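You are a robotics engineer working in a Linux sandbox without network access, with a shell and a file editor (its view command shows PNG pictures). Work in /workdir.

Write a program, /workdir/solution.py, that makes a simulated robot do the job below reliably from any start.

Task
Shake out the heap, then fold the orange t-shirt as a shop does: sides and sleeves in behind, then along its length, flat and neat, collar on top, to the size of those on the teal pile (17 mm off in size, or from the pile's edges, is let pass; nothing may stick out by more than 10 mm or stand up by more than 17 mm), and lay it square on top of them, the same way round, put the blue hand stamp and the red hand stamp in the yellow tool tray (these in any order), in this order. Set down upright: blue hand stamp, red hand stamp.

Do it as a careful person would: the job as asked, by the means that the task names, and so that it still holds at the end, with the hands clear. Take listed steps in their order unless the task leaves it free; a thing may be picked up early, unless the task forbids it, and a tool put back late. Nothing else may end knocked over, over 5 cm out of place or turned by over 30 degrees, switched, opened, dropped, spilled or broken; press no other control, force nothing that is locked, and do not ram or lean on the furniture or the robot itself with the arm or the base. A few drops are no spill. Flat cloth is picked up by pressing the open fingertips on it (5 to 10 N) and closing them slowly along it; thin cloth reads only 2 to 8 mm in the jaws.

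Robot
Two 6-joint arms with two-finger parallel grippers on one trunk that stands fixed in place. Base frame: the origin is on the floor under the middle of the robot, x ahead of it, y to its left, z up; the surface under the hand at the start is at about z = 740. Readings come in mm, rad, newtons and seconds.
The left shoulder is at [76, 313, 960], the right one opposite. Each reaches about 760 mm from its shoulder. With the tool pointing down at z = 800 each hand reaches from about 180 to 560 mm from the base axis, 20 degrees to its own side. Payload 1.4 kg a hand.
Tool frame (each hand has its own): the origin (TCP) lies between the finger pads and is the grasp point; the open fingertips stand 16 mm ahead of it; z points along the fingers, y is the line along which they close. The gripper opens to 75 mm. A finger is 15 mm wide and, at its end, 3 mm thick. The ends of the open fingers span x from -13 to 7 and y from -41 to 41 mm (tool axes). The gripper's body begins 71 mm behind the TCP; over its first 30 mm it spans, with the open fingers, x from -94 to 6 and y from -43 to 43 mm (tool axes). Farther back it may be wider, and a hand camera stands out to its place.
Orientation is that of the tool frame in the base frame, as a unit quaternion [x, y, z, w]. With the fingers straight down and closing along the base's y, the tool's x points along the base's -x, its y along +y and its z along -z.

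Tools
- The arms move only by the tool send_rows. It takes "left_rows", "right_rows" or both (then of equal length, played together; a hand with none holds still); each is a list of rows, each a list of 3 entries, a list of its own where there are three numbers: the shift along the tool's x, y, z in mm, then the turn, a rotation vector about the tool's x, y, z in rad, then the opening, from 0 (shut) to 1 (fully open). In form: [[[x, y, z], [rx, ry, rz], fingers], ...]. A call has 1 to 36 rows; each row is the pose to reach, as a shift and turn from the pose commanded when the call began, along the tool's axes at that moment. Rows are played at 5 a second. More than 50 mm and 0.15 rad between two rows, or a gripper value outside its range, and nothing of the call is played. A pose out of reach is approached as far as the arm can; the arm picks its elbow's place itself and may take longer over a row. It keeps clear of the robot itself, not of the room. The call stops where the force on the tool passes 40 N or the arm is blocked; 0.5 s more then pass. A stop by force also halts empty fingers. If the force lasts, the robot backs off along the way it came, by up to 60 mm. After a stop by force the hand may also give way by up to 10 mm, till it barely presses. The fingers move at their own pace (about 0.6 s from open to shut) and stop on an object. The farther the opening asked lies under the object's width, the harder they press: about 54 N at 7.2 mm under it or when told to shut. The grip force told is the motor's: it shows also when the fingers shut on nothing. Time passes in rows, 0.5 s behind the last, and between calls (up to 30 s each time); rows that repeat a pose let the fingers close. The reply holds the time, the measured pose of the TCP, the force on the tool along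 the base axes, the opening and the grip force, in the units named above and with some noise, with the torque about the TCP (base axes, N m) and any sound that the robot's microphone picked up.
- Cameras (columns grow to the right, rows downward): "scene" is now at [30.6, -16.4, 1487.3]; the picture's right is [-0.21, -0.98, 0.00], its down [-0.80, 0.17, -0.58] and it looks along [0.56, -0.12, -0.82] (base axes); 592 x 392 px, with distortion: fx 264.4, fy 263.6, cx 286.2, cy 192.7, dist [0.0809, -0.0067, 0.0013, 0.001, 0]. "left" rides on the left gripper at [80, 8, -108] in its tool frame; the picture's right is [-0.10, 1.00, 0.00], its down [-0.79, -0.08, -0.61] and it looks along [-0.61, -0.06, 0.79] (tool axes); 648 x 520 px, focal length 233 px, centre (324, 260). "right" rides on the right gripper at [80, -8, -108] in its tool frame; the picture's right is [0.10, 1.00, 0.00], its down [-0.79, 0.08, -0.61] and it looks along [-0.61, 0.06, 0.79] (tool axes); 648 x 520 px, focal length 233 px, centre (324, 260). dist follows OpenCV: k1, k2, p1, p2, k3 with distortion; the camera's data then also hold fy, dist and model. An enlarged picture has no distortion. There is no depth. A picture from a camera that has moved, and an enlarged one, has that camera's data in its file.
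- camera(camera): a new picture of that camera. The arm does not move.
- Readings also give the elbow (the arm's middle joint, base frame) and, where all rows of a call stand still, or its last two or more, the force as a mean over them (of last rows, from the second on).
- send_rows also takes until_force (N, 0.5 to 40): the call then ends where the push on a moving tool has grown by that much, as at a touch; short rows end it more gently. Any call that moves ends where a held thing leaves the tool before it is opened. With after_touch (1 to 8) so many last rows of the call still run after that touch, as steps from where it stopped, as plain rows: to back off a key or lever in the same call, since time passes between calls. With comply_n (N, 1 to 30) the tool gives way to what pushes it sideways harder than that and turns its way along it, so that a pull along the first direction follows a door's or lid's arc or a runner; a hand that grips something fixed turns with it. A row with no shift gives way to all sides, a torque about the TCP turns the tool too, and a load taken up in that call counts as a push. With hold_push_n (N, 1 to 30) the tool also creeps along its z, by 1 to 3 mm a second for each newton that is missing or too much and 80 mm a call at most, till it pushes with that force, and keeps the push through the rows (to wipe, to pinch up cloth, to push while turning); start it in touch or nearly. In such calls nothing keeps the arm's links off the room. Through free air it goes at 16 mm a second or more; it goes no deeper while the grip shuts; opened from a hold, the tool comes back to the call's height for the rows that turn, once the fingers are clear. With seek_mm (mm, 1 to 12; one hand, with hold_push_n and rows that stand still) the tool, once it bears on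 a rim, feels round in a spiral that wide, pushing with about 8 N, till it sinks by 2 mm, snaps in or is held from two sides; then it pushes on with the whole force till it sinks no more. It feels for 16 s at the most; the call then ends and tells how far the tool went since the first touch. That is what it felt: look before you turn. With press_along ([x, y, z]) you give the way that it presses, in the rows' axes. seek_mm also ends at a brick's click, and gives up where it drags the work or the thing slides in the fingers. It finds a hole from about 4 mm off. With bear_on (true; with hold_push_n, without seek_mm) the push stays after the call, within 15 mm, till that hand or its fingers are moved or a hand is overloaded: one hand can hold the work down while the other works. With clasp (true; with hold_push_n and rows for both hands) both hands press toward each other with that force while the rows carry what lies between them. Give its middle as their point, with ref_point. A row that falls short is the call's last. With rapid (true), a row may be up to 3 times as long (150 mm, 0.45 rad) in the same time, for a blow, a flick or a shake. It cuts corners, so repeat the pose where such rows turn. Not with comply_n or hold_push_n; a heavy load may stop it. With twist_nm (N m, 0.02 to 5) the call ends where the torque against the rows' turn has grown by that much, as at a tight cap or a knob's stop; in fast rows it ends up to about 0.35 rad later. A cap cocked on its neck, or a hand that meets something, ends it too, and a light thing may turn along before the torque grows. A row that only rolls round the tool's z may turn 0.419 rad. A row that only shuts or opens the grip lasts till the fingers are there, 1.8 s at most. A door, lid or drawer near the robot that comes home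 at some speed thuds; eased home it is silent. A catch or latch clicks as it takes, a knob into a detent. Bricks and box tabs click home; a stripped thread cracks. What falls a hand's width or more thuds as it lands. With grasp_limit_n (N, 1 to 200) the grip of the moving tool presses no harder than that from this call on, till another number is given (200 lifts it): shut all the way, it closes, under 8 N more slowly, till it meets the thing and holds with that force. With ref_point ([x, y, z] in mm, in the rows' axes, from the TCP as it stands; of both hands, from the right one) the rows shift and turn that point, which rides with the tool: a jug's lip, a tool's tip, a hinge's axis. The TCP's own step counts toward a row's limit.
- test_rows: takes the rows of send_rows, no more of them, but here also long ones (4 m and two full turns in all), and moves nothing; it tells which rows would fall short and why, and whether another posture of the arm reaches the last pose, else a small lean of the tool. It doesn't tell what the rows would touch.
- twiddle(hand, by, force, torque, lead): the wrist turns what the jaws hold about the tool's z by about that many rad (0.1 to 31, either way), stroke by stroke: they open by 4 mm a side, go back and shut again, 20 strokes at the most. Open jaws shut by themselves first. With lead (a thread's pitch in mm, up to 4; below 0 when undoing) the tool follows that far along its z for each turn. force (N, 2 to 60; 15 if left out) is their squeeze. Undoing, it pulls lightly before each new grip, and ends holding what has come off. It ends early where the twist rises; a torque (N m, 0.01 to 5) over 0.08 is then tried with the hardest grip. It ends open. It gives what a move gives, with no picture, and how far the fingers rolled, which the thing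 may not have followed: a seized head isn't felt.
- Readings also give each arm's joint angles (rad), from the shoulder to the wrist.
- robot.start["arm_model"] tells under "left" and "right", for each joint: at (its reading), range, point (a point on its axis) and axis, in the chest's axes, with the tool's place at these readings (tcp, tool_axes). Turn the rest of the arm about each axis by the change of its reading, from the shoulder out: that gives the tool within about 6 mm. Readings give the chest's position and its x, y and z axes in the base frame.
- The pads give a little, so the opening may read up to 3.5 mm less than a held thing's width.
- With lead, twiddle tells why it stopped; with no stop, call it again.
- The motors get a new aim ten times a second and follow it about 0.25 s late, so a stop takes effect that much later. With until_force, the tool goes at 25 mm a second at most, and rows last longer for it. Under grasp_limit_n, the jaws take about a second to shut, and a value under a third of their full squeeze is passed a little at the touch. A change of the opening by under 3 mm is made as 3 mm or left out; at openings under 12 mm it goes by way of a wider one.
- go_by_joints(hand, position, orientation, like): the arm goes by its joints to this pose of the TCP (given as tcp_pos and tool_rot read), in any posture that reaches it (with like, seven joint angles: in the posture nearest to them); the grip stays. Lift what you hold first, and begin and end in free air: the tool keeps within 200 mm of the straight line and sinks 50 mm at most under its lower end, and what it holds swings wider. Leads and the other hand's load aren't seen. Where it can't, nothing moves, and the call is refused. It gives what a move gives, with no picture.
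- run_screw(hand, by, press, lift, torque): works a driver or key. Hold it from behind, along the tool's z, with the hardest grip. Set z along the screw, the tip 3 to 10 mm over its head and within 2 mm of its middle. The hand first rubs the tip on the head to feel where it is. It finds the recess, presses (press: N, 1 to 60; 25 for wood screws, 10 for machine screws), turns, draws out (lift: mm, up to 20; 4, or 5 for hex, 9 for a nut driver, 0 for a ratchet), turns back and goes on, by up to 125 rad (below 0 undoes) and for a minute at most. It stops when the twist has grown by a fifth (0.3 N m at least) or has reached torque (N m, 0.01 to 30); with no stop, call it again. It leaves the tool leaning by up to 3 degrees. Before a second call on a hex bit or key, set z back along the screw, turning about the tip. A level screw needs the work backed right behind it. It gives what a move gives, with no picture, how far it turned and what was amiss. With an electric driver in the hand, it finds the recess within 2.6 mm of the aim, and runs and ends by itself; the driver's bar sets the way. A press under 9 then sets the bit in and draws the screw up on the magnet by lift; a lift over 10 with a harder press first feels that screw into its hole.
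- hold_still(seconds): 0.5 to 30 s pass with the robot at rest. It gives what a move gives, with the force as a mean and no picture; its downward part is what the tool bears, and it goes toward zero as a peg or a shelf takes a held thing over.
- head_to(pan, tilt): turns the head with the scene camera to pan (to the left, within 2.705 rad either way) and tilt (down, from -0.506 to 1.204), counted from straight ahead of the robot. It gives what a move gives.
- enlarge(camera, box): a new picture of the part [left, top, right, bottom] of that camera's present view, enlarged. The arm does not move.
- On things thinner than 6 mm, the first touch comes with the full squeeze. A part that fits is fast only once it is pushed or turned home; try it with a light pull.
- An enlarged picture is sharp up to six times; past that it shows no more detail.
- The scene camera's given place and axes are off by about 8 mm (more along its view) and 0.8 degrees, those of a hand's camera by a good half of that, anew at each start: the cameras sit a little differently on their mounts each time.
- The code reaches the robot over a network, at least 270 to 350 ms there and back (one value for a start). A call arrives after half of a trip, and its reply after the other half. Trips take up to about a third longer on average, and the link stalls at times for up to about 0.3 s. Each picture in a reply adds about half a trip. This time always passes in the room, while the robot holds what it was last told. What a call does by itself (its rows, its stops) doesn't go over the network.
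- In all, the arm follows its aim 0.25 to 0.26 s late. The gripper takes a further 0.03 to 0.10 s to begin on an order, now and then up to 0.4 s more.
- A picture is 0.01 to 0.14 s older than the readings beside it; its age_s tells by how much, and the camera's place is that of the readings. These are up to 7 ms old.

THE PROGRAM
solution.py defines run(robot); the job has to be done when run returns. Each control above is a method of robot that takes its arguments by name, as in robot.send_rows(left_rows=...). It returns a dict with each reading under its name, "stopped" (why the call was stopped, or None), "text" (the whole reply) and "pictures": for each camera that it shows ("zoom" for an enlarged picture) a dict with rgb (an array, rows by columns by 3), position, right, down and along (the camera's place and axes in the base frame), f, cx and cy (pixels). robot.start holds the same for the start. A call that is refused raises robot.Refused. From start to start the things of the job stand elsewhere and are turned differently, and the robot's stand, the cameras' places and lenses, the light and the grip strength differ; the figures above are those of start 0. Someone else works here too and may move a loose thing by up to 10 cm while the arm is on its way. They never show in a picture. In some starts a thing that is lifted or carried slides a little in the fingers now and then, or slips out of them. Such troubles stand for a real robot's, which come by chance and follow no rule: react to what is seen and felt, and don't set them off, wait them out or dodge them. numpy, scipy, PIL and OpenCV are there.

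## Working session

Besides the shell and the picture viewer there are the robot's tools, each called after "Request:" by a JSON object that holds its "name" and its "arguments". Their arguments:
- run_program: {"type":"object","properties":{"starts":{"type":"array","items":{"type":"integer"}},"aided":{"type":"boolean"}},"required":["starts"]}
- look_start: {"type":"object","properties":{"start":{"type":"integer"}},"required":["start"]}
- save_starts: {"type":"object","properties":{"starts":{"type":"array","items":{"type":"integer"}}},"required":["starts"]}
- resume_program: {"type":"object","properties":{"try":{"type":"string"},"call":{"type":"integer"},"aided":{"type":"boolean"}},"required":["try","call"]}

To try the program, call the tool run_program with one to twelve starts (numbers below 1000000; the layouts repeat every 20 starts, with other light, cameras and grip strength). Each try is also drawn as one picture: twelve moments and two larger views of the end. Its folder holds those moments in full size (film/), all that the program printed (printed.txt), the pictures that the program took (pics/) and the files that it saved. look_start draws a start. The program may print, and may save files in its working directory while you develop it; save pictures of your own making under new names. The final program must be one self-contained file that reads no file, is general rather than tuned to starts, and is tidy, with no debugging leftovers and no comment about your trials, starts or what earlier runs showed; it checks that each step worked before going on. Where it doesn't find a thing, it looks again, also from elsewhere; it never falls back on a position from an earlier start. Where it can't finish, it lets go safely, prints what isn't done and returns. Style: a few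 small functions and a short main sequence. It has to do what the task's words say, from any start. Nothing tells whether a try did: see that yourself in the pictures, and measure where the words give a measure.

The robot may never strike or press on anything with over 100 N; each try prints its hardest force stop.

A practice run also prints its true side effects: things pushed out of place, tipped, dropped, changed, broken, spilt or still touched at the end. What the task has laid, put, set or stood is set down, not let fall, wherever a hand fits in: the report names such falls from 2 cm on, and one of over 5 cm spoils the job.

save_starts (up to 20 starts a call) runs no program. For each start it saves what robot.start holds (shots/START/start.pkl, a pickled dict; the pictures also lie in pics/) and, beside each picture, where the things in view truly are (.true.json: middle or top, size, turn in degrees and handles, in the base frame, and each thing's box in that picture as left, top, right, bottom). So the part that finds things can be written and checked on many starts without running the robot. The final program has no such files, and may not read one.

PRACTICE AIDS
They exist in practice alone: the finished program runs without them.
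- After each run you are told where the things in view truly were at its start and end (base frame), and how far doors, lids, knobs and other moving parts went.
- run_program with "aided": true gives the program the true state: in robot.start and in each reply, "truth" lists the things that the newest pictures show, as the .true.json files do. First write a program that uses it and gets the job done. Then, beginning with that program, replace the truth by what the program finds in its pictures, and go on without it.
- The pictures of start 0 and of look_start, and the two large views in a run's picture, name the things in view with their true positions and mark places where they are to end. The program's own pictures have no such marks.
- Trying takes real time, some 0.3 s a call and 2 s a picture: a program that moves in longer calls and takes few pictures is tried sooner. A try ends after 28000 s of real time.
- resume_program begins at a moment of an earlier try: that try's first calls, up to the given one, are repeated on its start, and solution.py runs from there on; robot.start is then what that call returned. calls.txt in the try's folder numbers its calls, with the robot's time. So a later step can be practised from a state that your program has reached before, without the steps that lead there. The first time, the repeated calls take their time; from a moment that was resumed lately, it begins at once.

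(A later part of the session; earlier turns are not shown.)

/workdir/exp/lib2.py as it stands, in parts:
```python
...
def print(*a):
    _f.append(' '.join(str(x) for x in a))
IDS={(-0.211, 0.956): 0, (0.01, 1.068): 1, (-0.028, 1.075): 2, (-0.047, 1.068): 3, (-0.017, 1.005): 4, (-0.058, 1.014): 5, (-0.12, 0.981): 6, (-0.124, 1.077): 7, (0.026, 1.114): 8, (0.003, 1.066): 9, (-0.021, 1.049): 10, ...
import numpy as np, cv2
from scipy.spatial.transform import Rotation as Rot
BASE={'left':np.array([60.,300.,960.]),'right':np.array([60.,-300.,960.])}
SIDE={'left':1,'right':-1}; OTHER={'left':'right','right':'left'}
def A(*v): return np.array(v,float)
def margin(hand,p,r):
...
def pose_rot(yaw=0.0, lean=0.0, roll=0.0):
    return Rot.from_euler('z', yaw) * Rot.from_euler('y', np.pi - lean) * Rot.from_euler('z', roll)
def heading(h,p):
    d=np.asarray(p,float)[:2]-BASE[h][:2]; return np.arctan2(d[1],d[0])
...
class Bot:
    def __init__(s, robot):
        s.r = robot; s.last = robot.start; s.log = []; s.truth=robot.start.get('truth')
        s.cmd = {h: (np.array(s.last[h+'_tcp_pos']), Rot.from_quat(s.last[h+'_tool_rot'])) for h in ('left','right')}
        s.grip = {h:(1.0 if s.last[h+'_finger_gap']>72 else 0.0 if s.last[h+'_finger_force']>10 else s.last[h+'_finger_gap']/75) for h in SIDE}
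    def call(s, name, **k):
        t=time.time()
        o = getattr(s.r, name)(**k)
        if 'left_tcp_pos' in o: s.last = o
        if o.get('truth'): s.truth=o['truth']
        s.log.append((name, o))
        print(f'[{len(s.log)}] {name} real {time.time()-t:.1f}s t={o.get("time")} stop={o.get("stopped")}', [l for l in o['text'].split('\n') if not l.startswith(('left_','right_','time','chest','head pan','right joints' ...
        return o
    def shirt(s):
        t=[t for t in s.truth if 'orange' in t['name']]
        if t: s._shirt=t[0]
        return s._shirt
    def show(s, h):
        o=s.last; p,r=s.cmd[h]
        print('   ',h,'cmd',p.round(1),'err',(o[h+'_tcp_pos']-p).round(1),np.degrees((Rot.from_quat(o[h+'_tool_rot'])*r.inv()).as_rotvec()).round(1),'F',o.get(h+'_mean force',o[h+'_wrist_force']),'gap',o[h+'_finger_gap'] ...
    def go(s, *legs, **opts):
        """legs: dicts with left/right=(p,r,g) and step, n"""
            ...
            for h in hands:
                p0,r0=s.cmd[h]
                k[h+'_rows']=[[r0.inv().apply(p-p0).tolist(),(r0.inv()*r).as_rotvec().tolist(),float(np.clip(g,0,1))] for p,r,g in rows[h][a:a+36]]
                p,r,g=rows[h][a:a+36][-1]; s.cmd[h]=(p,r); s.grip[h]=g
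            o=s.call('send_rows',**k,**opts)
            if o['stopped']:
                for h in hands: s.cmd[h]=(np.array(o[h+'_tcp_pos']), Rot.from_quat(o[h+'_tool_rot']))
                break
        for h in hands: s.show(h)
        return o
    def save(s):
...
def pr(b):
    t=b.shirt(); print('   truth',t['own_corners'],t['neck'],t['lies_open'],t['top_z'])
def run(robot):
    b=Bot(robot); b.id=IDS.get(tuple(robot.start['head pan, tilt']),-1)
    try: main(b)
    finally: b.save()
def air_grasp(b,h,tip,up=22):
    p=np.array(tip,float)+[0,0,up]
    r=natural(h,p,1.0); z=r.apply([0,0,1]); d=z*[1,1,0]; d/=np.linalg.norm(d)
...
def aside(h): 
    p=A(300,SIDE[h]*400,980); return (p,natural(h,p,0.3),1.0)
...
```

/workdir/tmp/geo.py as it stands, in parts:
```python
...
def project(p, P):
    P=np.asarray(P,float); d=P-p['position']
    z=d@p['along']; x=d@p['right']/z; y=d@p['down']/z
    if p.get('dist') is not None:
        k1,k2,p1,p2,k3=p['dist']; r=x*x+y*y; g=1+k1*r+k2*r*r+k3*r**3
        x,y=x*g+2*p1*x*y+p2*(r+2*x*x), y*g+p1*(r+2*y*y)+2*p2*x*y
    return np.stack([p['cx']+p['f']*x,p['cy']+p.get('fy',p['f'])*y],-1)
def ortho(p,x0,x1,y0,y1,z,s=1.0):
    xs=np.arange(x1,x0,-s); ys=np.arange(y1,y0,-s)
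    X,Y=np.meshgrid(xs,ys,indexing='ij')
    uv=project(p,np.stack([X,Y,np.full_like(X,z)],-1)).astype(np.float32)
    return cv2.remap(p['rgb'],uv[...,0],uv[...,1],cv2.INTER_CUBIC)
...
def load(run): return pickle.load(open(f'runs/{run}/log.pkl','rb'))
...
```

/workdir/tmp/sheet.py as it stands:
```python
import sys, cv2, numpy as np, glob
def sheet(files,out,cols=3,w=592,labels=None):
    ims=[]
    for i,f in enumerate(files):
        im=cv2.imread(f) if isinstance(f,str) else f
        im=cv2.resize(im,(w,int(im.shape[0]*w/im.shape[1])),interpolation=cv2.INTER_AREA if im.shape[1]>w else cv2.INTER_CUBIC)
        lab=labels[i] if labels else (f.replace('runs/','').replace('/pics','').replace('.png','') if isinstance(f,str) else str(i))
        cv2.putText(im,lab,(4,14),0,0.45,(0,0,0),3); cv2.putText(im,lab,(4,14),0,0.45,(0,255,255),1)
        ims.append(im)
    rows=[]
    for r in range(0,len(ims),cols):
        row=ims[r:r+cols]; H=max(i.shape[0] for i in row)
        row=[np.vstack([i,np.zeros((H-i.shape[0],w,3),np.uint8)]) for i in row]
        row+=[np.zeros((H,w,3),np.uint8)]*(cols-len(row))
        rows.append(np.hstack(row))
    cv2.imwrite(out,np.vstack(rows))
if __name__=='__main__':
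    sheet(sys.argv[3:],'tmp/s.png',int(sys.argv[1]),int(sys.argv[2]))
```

View /workdir/tmp/s.png

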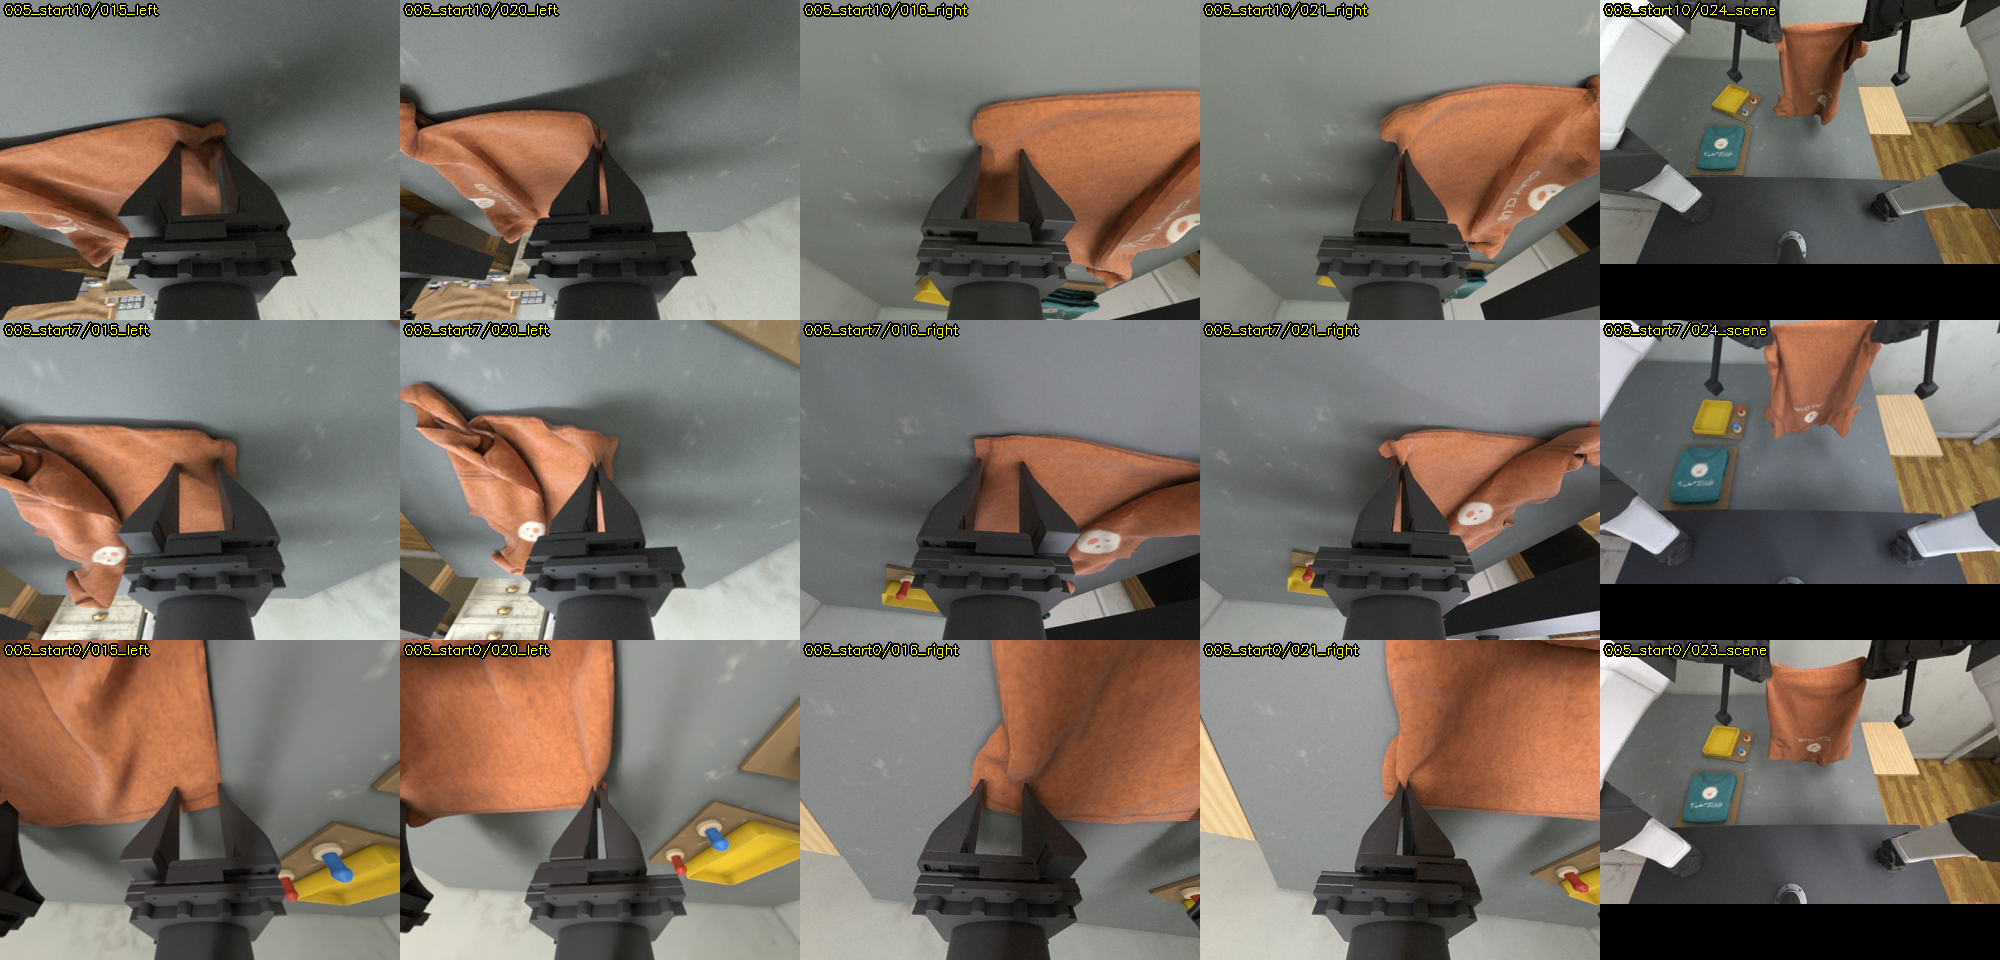

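```bash
cd /workdir; python3 - <<'E'
import sys; sys.path.insert(0,'tmp')
from geo import *
from sheet import sheet
from scipy.spatial.transform import Rotation as Rot
np.set_printoptions(precision=2,suppress=True,linewidth=200)
ims=[];labs=[]
for cam in ('left','right'):
  for i in range(0,20,2):
    s=pickle.load(open(f'shots/{i}/start.pkl','rb')); p=s['pictures'][cam]
    R=Rot.from_quat(s[cam+'_tool_rot']); T=np.array(s[cam+'_tcp_pos'])
    uv=project(p,T+R.apply([[7,-37.5,16],[7,37.5,16],[-13,-37.5,16],[-13,37.5,16]]))
    im=cv2.resize(p['rgb'][190:290,230:420,::-1],None,fx=2,fy=2,interpolation=cv2.INTER_CUBIC)
    for u,v in uv: cv2.circle(im,(int((u-230+.5)*2),int((v-190+.5)*2)),2,(0,0,255),-1)
    ims.append(im); labs.append(f'{cam} {i} f={p["f"]}')
    print(cam,i,R.inv().apply(p['position']-T),R.inv().apply(p['along']),p['rgb'].shape, s['pictures']['scene']['f'], s['pictures']['scene']['rgb'].shape, s['pictures']['scene']['position']) if i%4==0 else 0
sheet(ims,'tmp/s.png',5,380,labs)
# colours
def chroma(rgb):
    l=np.log(rgb.astype(float)+4); return np.stack([l[...,0]-l[...,1],l[...,1]-l[...,2]],-1)
for i in range(0,20,2):
    s=pickle.load(open(f'shots/{i}/start.pkl','rb')); p=s['pictures']['scene']
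    T={t['name']:t for t in json.load(open(f'shots/{i}/pics/000_scene.true.json'))['things']}
    c=chroma(p['rgb']); tab=np.median(chroma(ortho(p,250,700,60,120,740,5)).reshape(-1,2),0)
    b=T['orange t-shirt']['box']; o=c[b[1]:b[3],b[0]:b[2]].reshape(-1,2)-tab; o=o[o[:,0]>0.25]
    print(i,'table',tab,'orange',np.percentile(o[:,0],[3,50,97]),np.percentile(o[:,1],[3,50,97]),'wood',np.percentile(chroma(ortho(p,200,380,-500,-430,740,5)).reshape(-1,2)-tab,[50,97],axis=0).ravel())
E
```

```text
left 0 [  79.96    7.55 -106.83] [-0.61 -0.06  0.79] (520, 648, 3) 264.4 (392, 592, 3) [  30.6  -16.4 1487.3]
left 4 [  80.05    7.87 -106.97] [-0.61 -0.06  0.79] (520, 648, 3) 237.1 (392, 592, 3) [  29.    -1.3 1483.6]
left 8 [  79.22    7.54 -106.91] [-0.61 -0.06  0.79] (520, 648, 3) 229.1 (392, 592, 3) [  20.9    1.8 1475.9]
left 12 [  79.75    8.55 -107.02] [-0.61 -0.06  0.79] (520, 648, 3) 214.3 (392, 592, 3) [  14.8    1.7 1471.2]
left 16 [  79.34    7.73 -107.26] [-0.61 -0.06  0.79] (520, 648, 3) 294.2 (392, 592, 3) [  23.7   -0.7 1478.5]
right 0 [  80.51   -9.19 -107.84] [-0.61  0.06  0.79] (520, 648, 3) 264.4 (392, 592, 3) [  30.6  -16.4 1487.3]
right 4 [  81.03   -7.47 -107.72] [-0.61  0.06  0.79] (520, 648, 3) 237.1 (392, 592, 3) [  29.    -1.3 1483.6]
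right 8 [  78.62   -7.97 -107.59] [-0.61  0.06  0.79] (520, 648, 3) 229.1 (392, 592, 3) [  20.9    1.8 1475.9]
right 12 [  79.46   -7.19 -107.59] [-0.61  0.06  0.79] (520, 648, 3) 214.3 (392, 592, 3) [  14.8    1.7 1471.2]
right 16 [  79.38   -8.51 -107.52] [-0.61  0.06  0.79] (520, 648, 3) 294.2 (392, 592, 3) [  23.7   -0.7 1478.5]
0 table [-0.02  0.02] orange [0.3  0.48 0.62] [0.14 0.31 0.46] wood [0.08 0.05 0.28 0.59]
2 table [-0.1  0. ] orange [0.33 0.5  0.61] [0.15 0.31 0.43] wood [0.27 0.55 0.38 0.64]
4 table [-0.03 -0.02] orange [0.3  0.49 0.59] [0.12 0.3  0.39] wood [0.26 0.52 0.35 0.58]
6 table [-0.02  0.06] orange [0.31 0.5  0.61] [0.14 0.32 0.47] wood [0.06 0.01 0.32 0.61]
8 table [0.04 0.13] orange [0.31 0.5  0.6 ] [0.14 0.31 0.46] wood [0.27 0.54 0.36 0.65]
10 table [-0.06  0.04] orange [0.31 0.49 0.63] [0.15 0.31 0.49] wood [0.26 0.51 0.37 0.62]
12 table [-0.01  0.06] orange [0.3  0.5  0.61] [0.13 0.34 0.43] wood [0.26 0.55 0.36 0.62]
14 table [-0.04  0.04] orange [0.32 0.5  0.59] [0.14 0.31 0.43] wood [0.16 0.18 0.34 0.61]
16 table [-0.01  0.07] orange [0.31 0.5  0.58] [0.13 0.31 0.43] wood [0.27 0.53 0.36 0.61]
18 table [-0.05  0.05] orange [0.3  0.51 0.6 ] [0.13 0.33 0.41] wood [0.28 0.54 0.36 0.61]
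```

View /workdir/tmp/s.png

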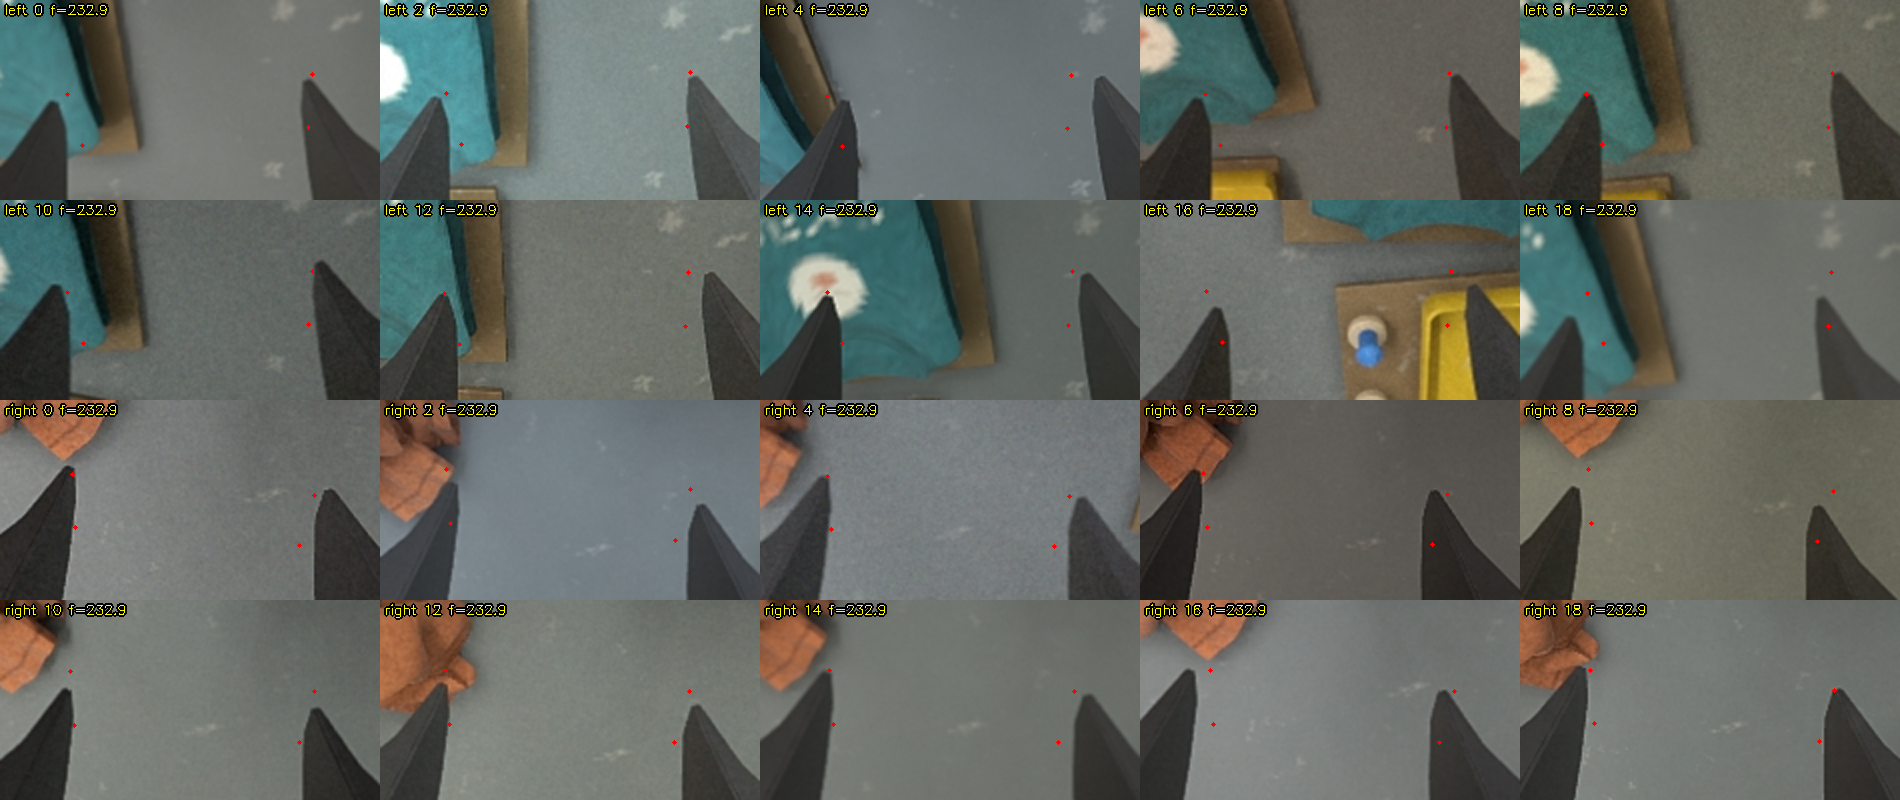

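```bash
cd /workdir; python3 - <<'E'
s=open('exp/lib2.py').read()
s=s.replace("s.r = robot; s.last = robot.start; s.log = []; s.truth=robot.start.get('truth')","s.r = robot; s.last = robot.start; s.log = []; s.truth=robot.start.get('truth'); s.tipfix={h:np.zeros(3) for h in SIDE}; s.off=np.zeros(2)\n        if 'left_tcp_pos' not in s.last: s.last=robot.hold_still(seconds=0.5)")
s=s.replace("        for h in hands: s.show(h)\n","            o['cmd']={h:(s.cmd[h][0],s.cmd[h][1].as_quat()) for h in SIDE}\n        for h in hands: s.show(h)\n")
s=s.replace("IDS.get(tuple(robot.start['head pan, tilt']),-1)","IDS.get(tuple(b.last['head pan, tilt']),-1)")
s=s.replace("    try: main(b)\n","    try: main(b)\n    except Exception:\n        import traceback; print(traceback.format_exc()); raise\n")
s=s.replace("import numpy as np, cv2\n","import numpy as np, cv2\nnp.set_printoptions(precision=1,suppress=True,linewidth=200)\nfrom scipy import ndimage\n")
s+='''
TABLE=740.0
def project(p, P):
    d=np.asarray(P,float)-p['position']
    z=np.maximum(d@p['along'],1e-3); x=d@p['right']/z; y=d@p['down']/z
    if p.get('dist') is not None:
        k1,k2,p1,p2,k3=p['dist']; r=x*x+y*y; g=1+k1*r+k2*r*r+k3*r**3
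        x,y=x*g+2*p1*x*y+p2*(r+2*x*x), y*g+p1*(r+2*y*y)+2*p2*x*y
    return np.stack([p['cx']+p['f']*x,p['cy']+p.get('fy',p['f'])*y],-1)
def ray(p,u,v):
    return p['along']+p['right']*(u-p['cx'])/p['f']+p['down']*(v-p['cy'])/p.get('fy',p['f'])
def chroma(rgb):
    l=np.log(cv2.GaussianBlur(rgb.astype(np.float32),(0,0),0.8)+4)
    c=np.stack([l[...,0]-l[...,1],l[...,1]-l[...,2]],-1)
    grey=c[(np.abs(c).max(-1)<0.22)&(l[...,1]>4.0)]
    return c-np.median(grey,0)
def orange(rgb):
    a,b=np.moveaxis(chroma(rgb),-1,0)
    return (a>0.25)&(a>b*1.0)&(a<0.9)&(b>0.03)
class View:
    """top view: row i is x0+i*s, column j is y0+j*s"""
    def __init__(v,p,x0,x1,y0,y1,z,s=2.0):
        v.o=A(x0,y0); v.s=s
        X,Y=np.meshgrid(np.arange(x0,x1,s),np.arange(y0,y1,s),indexing='ij')
        v.uv=project(p,np.stack([X,Y,np.full_like(X,z)],-1)).astype(np.float32); v.p=p
        v.rgb=v.warp(p['rgb']); v.seen=v.warp(np.ones(p['rgb'].shape[:2],np.float32))>0.99
    def warp(v,im): return cv2.remap(im,v.uv[...,0],v.uv[...,1],cv2.INTER_LINEAR)
    def xy(v,ij): return v.o+np.asarray(ij)*v.s
    def ij(v,xy): return (np.asarray(xy)[...,:2]-v.o)/v.s
    def draw(v,name,pts=(),lines=(),k=1.5):
        im=cv2.resize(v.rgb[::-1,::-1,::-1],None,fx=k,fy=k,interpolation=cv2.INTER_CUBIC); H,W=v.rgb.shape[:2]
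        def px(q): i,j=v.ij(q); return (int((W-0.5-j)*k),int((H-0.5-i)*k))
        for l in lines: cv2.polylines(im,[np.array([px(q) for q in l])],False,(255,255,0),1)
        for q in pts: cv2.circle(im,px(q),3,(255,0,0),-1)
        cv2.imwrite(name,im)
def largest(m):
    n,lab,st,_=cv2.connectedComponentsWithStats(m.astype(np.uint8))
    return lab==1+st[1:,4].argmax() if n>1 else m
def zoom(b,x0=190,x1=720,y0=-400,y1=260):
    if not hasattr(b,'scene'): b.scene=b.call('camera',camera='scene')['pictures']['scene']
    uv=project(b.scene,[(x,y,TABLE) for x in (x0,x1) for y in (y0,y1)])
    box=[int(v) for v in (*np.maximum(uv.min(0),0),*np.minimum(uv.max(0),(591,391)))]
    return b.call('enlarge',camera='scene',box=box)['pictures']['zoom']
def see(b,z=743,name=None):
    p=zoom(b); v=View(p,170,780,-420,300,z)
    m=largest(cv2.morphologyEx((v.warp(orange(p['rgb']).astype(np.float32))>0.5).astype(np.uint8),cv2.MORPH_OPEN,np.ones((2,2))))
    v.cloth=m; v.mask=ndimage.binary_fill_holes(m); b.view=v
    c=max(cv2.findContours(v.mask.astype(np.uint8),cv2.RETR_EXTERNAL,cv2.CHAIN_APPROX_NONE)[0],key=len)[:,0,::-1]
    v.outline=v.xy(c); print('   area',v.mask.sum()*4)
    if b.truth: pr(b)
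    v.draw(f'see{len(b.log):03d}.png')
    return v
def fit_tips(b,h,p,o):
    """camera shift that puts the fingertips where they are seen"""
    R=Rot.from_quat(o[h+'_tool_rot']); T=A(*o[h+'_tcp_pos']); g=o[h+'_finger_gap']/2
    grey=cv2.GaussianBlur(p['rgb'].max(-1).astype(np.float32),(0,0),0.8); out=[]
    for sg in (-1,1):
        tip=T+R.apply([4,sg*(g+1),16]); uv=project(p,tip); u,v=np.round(uv).astype(int)
        w=grey[v-25:v+45,u-25:u+26]; thr=(np.percentile(w,8)+np.percentile(w,75))/2
        n,lab=cv2.connectedComponents((w<thr).astype(np.uint8))
        ids=lab[-1][lab[-1]>0]
        if len(ids)==0: continue
        ii,jj=np.nonzero(lab==np.bincount(ids).argmax()); top=ii.min()
        out.append((A(u-25+jj[ii<=top+2].mean(),v-25+top)-uv)*((tip-p['position'])@p['along'])/p['f'])
    d=np.mean(out,0); print('   tips',h,out)
    return R.inv().apply(-(d[0]*p['right']+d[1]*p['down']))
def calibrate(b):
    for h in SIDE:
        b.tipfix[h]=fit_tips(b,h,b.call('camera',camera=h)['pictures'][h],b.last)
def hand_pic(b,h):
    p=dict(b.call('camera',camera=h)['pictures'][h])
    p['position']=p['position']+Rot.from_quat(b.last[h+'_tool_rot']).apply(b.tipfix[h]); return p
def register(b,h,xy,z=743,reach=36,half=70):
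    """shift from the scene's top view to the hand's, around xy"""
    p=hand_pic(b,h); v=b.view; c=np.round((xy+b.off)/2)*2; r=half+reach
    w=View(p,c[0]-r,c[0]+r,c[1]-r,c[1]+r,z)
    m=w.warp(orange(p['rgb']).astype(np.float32))
    u,vv=w.uv[...,0],w.uv[...,1]; gap=b.last[h+'_finger_gap']
    known=w.seen&((vv<212)|((np.abs(u-324)>gap*0.85+25+(vv-212)*1.0)&(vv<340)))
    sign=((2*m-1)*known).astype(np.float32)
    c0=np.round(v.ij(xy)).astype(int); n=half//2
    big=np.pad(v.cloth.astype(np.float32),n)[c0[0]:c0[0]+2*n,c0[1]:c0[1]+2*n]
    g=np.exp(-((np.arange(2*n)-n)/(n*0.7))**2); t=((2*big-1)*np.outer(g,g)).astype(np.float32)
    sc=cv2.matchTemplate(sign,t,cv2.TM_CCORR); nm=cv2.matchTemplate(known.astype(np.float32),np.abs(t),cv2.TM_CCORR)
    I,J=np.meshgrid(*[np.arange(k) for k in sc.shape],indexing='ij'); sh=np.stack([I,J],-1)*2.0-reach
    miss=(nm-sc)/2/np.maximum(nm,0.3*np.abs(t).sum())
    cost=miss+(sh**2).sum(-1)*1.5e-5+(nm<0.3*np.abs(t).sum()); k=np.unravel_index(cost.argmin(),cost.shape)
    shift=c+sh[k]-v.xy(c0); print('   register',h,shift,'miss %.3f'%miss[k])
    w.draw(f'reg{len(b.log):03d}.png',[xy+shift],[v.outline+shift],k=2)
    return shift
def tool_down(h,p,out,lean=0.0):
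    """fingers close along the direction out; leans away from the shoulder as far as reach needs"""
    hd=heading(h,p); roll=(np.arctan2(out[1],out[0])-np.pi/2-hd+np.pi/2)%np.pi-np.pi/2
    yaw=hd+roll
    for l in np.arange(lean,1.2,0.05):
        r=pose_rot(yaw,l)
        if margin(h,p,r)>0.06: return r
    print('UNREACH',h,p); return r
def tip_drop(r,gap):
    return -min(r.apply([x,y,16])[2] for x in (-6,5) for y in (-gap/2,gap/2))
def tip_offset(r): return r.apply([-2,0,16])
def pinch(b,T,gap=45,press=15,lift=40,z=742,reg=True,lean=0.0,dbg=False):
    """T: hand -> (xy in the scene's view, closing direction)"""
    R={h:tool_down(h,A(*xy,765),d,lean) for h,(xy,d) in T.items()}
    def at(h,xy,dz): return A(*(xy-tip_offset(R[h])[:2]),z+tip_drop(R[h],gap)+dz)
    back={h:R[h].apply([-15,0,0])[:2] for h in T}
    b.go({h:(at(h,T[h][0]+b.off+back[h],110),R[h],gap/75) for h in T},{h:(at(h,T[h][0]+b.off+back[h],45),None,None) for h in T},{'n':1})
    G={}; S={}
    for h in T:
        S[h]=register(b,h,T[h][0],z+1) if reg else b.off
        e=(A(*b.last[h+'_tcp_pos'])-b.cmd[h][0])[:2]
        G[h]=T[h][0]+S[h]
    b.off=np.mean(list(S.values()),0)
    b.go({h:(at(h,G[h],25),None,None) for h in T},{**{h:(at(h,G[h],5),None,None) for h in T},'n':1},{'n':1})
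    E={h:(A(*b.last[h+'_tcp_pos'])-b.cmd[h][0])[:2]*0.8 for h in T}
    b.go({**{h:(at(h,G[h]-E[h],-press),None,None) for h in T},'n':2},{'n':1})
    if dbg:
        for h in T: b.call('camera',camera=h)
    b.go({h:(None,None,0.0) for h in T},{'n':1},{**{h:(at(h,G[h],lift),None,None) for h in T},'n':2})
    if dbg:
        for h in T: b.call('camera',camera=h)
    return G
def unit(v): return v/np.linalg.norm(v)
def extreme(v,near,d,r=60):
    o=v.outline[np.linalg.norm(v.outline-np.asarray(near)[:2],axis=1)<r]; s=o@d
    return o[s>s.max()-2].mean(0)
'''
open('exp/lib3.py','w').write(s)
E
cat exp/lib3.py > solution.py; cat >> solution.py <<'E'
def hold(x,w,z,lean,y=-70,yaw=0.5,g=None):
    return {h:([x,y+SIDE[h]*w/2,z],pose_rot(-SIDE[h]*yaw,lean),g) for h in SIDE}
def main(b):
    calibrate(b)
    v=see(b)
    C=np.array(b.shirt()['own_corners'])[:2,:2]; C=C[np.argsort(-C[:,1])]
    T={}
    for h,c in zip(SIDE,C):
        d=unit(A(-1,SIDE[h])); T[h]=(extreme(v,c,d)-14*d,d)
    G=pinch(b,T,dbg=True)
    b.go(hold(350,240,1000,0.6),hold(350,240,1220,1.2),{'n':2}); pr(b)
    for w in (260,275,290,305):
        b.go(hold(350,w,1220,1.2),{'n':2}); pr(b)
    b.call('camera',camera='scene')
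    W=275
    b.go(hold(300,W,1190,1.1),{'n':3})
    b.go({**hold(690,W,1190,1.2),'step':140},{**hold(500,W,900,0.7),'step':140},{**hold(400,W,810,0.3),'step':80},{**hold(250,W,775,0.1),'step':45},{**hold(235,W,762,0.1),'step':45},rapid=True); pr(b)
    b.call('camera',camera='left')
    b.go(hold(235,W,762,0.1,g=0.5),hold(225,W,850,0.1),{h:aside(h) for h in SIDE})
    see(b)
E
```

```text
(no output)
```

Request:
{"name": "resume_program", "arguments": {"try": "005_start10", "call": 19, "aided": true}}

```text
start 10: the program ran to its end; ended at 122 s after 25 calls; force stops 0; side effects: none; picture: runs/006_start10/film.png
truly, at the start (base frame, mm): orange t-shirt middle [316.0, -252.0, 772.0], its own corners (two of the hem, then the upper outer ends) [[320.0, -331.0, 741.0], [311.0, -259.0, 741.0], [414.0, -203.0, 741.0], [239.0, -307.0, 741.0]], the middle of its top edge [338.0, -168.0, 745.0], 20% lying open; blue hand stamp middle [528.0, 260.0, 771.0], turned -112.0 degrees; tray top [617.0, 345.0, 753.0], turned -112.0 degrees; red hand stamp middle [611.0, 226.0, 771.0], turned -112.0 degrees; folded teal t-shirt middle [330.0, 329.0, 780.0], turned -90.0 degrees; folded teal t-shirt middle [323.0, 334.0, 759.0], turned -92.0 degrees; shirt pile ware board middle [327.0, 332.0, 744.0], turned -91.0 degrees
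truly, at the end (base frame, mm): orange t-shirt middle [571.0, -189.0, 769.0], its own corners (two of the hem, then the upper outer ends) [[571.0, -62.0, 750.0], [640.0, -186.0, 754.0], [630.0, -169.0, 741.0], [583.0, -139.0, 741.0]], the middle of its top edge [553.0, -279.0, 742.0], 20% lying open; blue hand stamp middle [528.0, 260.0, 771.0], turned -112.0 degrees; tray top [617.0, 345.0, 753.0], turned -112.0 degrees; red hand stamp middle [611.0, 226.0, 771.0], turned -112.0 degrees
```

```bash
cd /workdir; ls runs; cat runs/006*/log.txt; ls runs/006*/ runs/006*/pics/*.png
```

```text
002_start1
003_start0
004_start0
004_start1
004_start12
004_start9
005_start0
005_start1
005_start10
005_start11
005_start13
005_start2
005_start3
005_start4
005_start5
005_start6
005_start7
005_start8
006_start10
[1] camera real 0.7s t=None stop=None 
   tips left [array([-4.1, -4.7]), array([ 1.8, -5.4])]
[2] camera real 0.8s t=None stop=None 
   tips right [array([ -6.9, -10.9]), array([0.6, 2.4])]
[3] camera real 0.8s t=None stop=None 
[4] enlarge real 0.8s t=None stop=None ['2.72 times; it has an f, cx and cy of its own']
   area 113304
   truth [[255.0, -214.0, 751.0], [242.0, 62.0, 753.0], [469.0, 118.0, 741.0], [511.0, -302.0, 747.0]] [603.0, -89.0, 746.0] 0.74 775.0
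[5] send_rows real 3.6s t=96.4 stop=None ["left hand out of reach, approached as far as the arm can: row 22 (row 22: the arm would meet the robot's body; short by 4.0 mm and 0.0 rad)"]
    left cmd [251.5  56.5 803. ] err [ 2.7 -3.1 14.4] [-0.9 -0.8  0.5] F [-0.7, 0.5, 1.4] gap 44.8 0.0
    right cmd [ 261.7 -206.7  803. ] err [6.  0.8 6.3] [ 0.1 -0.4 -0.7] F [0.1, 0.6, 1.1] gap 45.1 0.2
[6] camera real 3.2s t=None stop=None 
   register left [-16.  -2.] miss 0.026
[7] camera real 1.3s t=None stop=None 
   register right [-4. -8.] miss 0.022
[8] send_rows real 0.8s t=98.5 stop=None ["left hand out of reach, approached as far as the arm can: row 1 (row 1: the arm would meet the robot's body; short by 21.0 mm and 0.0 rad)"]
    left cmd [246.1  65.1 763. ] err [  7.7 -10.9  52.5] [-0.8 -0.7  0.5] F [-0.5, 1.0, 1.1] gap 44.8 0.1
    right cmd [ 247.1 -204.1  763. ] err [ 4.3  0.9 25.4] [ 0.1  0.1 -0.5] F [0.1, -0.2, 0.9] gap 45.1 0.0
[9] send_rows real 2.2s t=99.5 stop=None ["left hand out of reach, approached as far as the arm can: row 1 (row 1: the arm would meet the robot's body; short by 12.0 mm and 0.0 rad)"]
    left cmd [240.   73.8 743. ] err [ 13.7 -19.5  72.5] [-0.7 -0.7  0.5] F [-0.3, -0.8, 0.7] gap 44.8 0.0
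    right cmd [ 243.6 -204.8  743. ] err [ 6.7  1.6 35.3] [ 0.1  0.1 -0.5] F [0.2, -0.4, 1.2] gap 45.1 0.0
[10] camera real 1.8s t=None stop=None 
[11] camera real 2.6s t=None stop=None 
[12] send_rows real 8.4s t=102.5 stop=None 
    left cmd [246.1  65.1 798. ] err [ 11.5 -15.5  63.7] [-0.1 -0.3  0.6] F [-0.3, -1.0, -0.2] gap 0.0 39.0
    right cmd [ 247.1 -204.1  798. ] err [ 3.1  0.9 29.7] [ 0.   0.6 -0.5] F [0.1, -0.1, -1.3] gap 1.9 53.1
[13] camera real 2.6s t=None stop=None 
[14] camera real 2.8s t=None stop=None 
[15] send_rows real 19.0s t=108.6 stop=None 
    left cmd [ 350.   50. 1220.] err [  9.7 -12.2  70.4] [-1.4  0.2 -0.4] F [-0.47, 1.51, -2.41] gap 0.0 39.2
    right cmd [ 350. -190. 1220.] err [ 6.7 -1.5 20.9] [-0.6  2.  -1.1] F [-0.53, 0.02, -2.03] gap 1.9 53.3
   truth [[384.0, -177.0, 1243.0], [369.0, -187.0, 931.0], [405.0, -137.0, 741.0], [395.0, -128.0, 901.0]] [324.0, -247.0, 790.0] 0.11 1243.0
[16] send_rows real 5.1s t=110.0 stop=None 
    left cmd [ 350.   60. 1220.] err [ 12.1 -16.6  66.1] [-0.6  0.4  0.1] F [0.67, -1.63, 2.39] gap 0.0 38.8
    right cmd [ 350. -200. 1220.] err [ 8.9 -0.3 21.5] [-0.   2.1 -1.5] F [-0.3, 0.58, -1.82] gap 1.9 52.9
   truth [[386.0, -186.0, 1244.0], [368.0, -200.0, 933.0], [376.0, -134.0, 741.0], [367.0, -139.0, 898.0]] [347.0, -281.0, 794.0] 0.12 1244.0
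[17] send_rows real 4.4s t=111.5 stop=None 
    left cmd [ 350.    67.5 1220. ] err [ 11.2 -14.7  66.4] [-0.5  0.5  0.2] F [0.53, -1.02, 2.09] gap 0.0 39.1
    right cmd [ 350.  -207.5 1220. ] err [10.2 -1.  22.3] [ 0.3  2.  -1.5] F [-0.01, 0.75, -2.39] gap 1.9 53.3
   truth [[388.0, -195.0, 1245.0], [370.0, -209.0, 933.0], [377.0, -143.0, 741.0], [362.0, -148.0, 898.0]] [355.0, -292.0, 795.0] 0.12 1245.0
[18] send_rows real 4.3s t=112.9 stop=None 
    left cmd [ 350.   75. 1220.] err [ 10.8 -15.2  65.6] [-0.4  0.5  0.4] F [0.61, -1.68, 2.62] gap 0.0 39.4
    right cmd [ 350. -215. 1220.] err [ 9.9 -0.8 22.7] [ 0.4  1.9 -1.6] F [0.29, 0.89, -1.65] gap 1.9 52.9
   truth [[388.0, -202.0, 1245.0], [369.0, -217.0, 934.0], [376.0, -153.0, 741.0], [366.0, -156.0, 899.0]] [349.0, -299.0, 795.0] 0.12 1245.0
[19] send_rows real 4.4s t=114.3 stop=None 
    left cmd [ 350.    82.5 1220. ] err [ 10.1 -15.   65.7] [-0.3  0.6  0.4] F [0.46, -1.65, 3.0] gap 0.0 39.3
    right cmd [ 350.  -222.5 1220. ] err [10.2 -0.7 22. ] [ 0.3  2.1 -1.6] F [0.24, 0.82, -1.9] gap 1.9 52.7
   truth [[388.0, -210.0, 1244.0], [368.0, -223.0, 933.0], [377.0, -159.0, 741.0], [367.0, -161.0, 898.0]] [346.0, -304.0, 794.0] 0.12 1244.0
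[20] camera real 1.9s t=None stop=None 
[21] send_rows real 5.9s t=116.6 stop=None 
    left cmd [ 300.    67.5 1190. ] err [ 13.4 -16.7  69.7] [-1.  -0.3 -0.9] F [1.07, -1.06, 2.05] gap 0.0 39.6
    right cmd [ 300.  -207.5 1190. ] err [ 9.7 -0.5 33. ] [ 0.3  0.1 -0.6] F [0.81, -0.62, 0.69] gap 1.9 53.0
   !! margin left -0.29
   !! margin right -0.2
[22] send_rows real 5.3s t=118.1 stop=None ["left hand out of reach, approached as far as the arm can: row 2 (row 2: the arm can't take that pose from this posture; short by 79.0 mm and 0.017 rad)"]
    left cmd [235.   67.5 762. ] err [255.9 -13.8 499.5] [-29.3 -53.3   1. ] F [-0.7, -0.4, 0.0] gap 0.0 39.7
    right cmd [ 235.  -207.5  762. ] err [325.8  -7.  456.9] [ 28.9 -53.1  -1.6] F [-4.4, -0.5, -4.7] gap 1.9 52.9
   truth [[589.0, -199.0, 1221.0], [669.0, -195.0, 920.0], [618.0, -177.0, 741.0], [635.0, -158.0, 878.0]] [599.0, -283.0, 769.0] 0.11 1221.0
[23] camera real 1.8s t=None stop=None 
[24] send_rows real 15.0s t=121.8 stop=None ["right hand out of reach, approached as far as the arm can: row 10 (row 10: the arm can't take that pose from this posture; short by 27.0 mm and 0.105 rad)"]
    left cmd [300. 400. 980.] err [133.5   8.2 298.6] [-25.4 -53.   -6. ] F [-0.4, 0.0, -0.5] gap 70.2 0.1
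    right cmd [ 300. -400.  980.] err [180.  -28.1 306.4] [ 22.6 -54.3  11.1] F [-1.1, 1.7, -0.6] gap 69.9 0.1
[25] enlarge real 1.1s t=None stop=None ['2.72 times; it has an f, cx and cy of its own']
   area 31804
   truth [[571.0, -62.0, 750.0], [640.0, -186.0, 754.0], [630.0, -169.0, 741.0], [583.0, -139.0, 741.0]] [553.0, -279.0, 742.0] 0.2 824.0
runs/006_start10/pics/028_zoom.png
runs/006_start10/pics/029_left.png
runs/006_start10/pics/030_right.png
runs/006_start10/pics/031_scene.png
runs/006_start10/pics/032_zoom.png
runs/006_start10/pics/035_left.png
runs/006_start10/pics/036_right.png
runs/006_start10/pics/039_left.png
runs/006_start10/pics/040_right.png
runs/006_start10/pics/043_left.png
runs/006_start10/pics/044_right.png
runs/006_start10/pics/052_scene.png
runs/006_start10/pics/055_left.png
runs/006_start10/pics/058_zoom.png

runs/006_start10/:
calls.txt
film
film.png
log.pkl
log.txt
pics
printed.txt
reg006.png
reg007.png
see004.png
see025.png
solution.py
```

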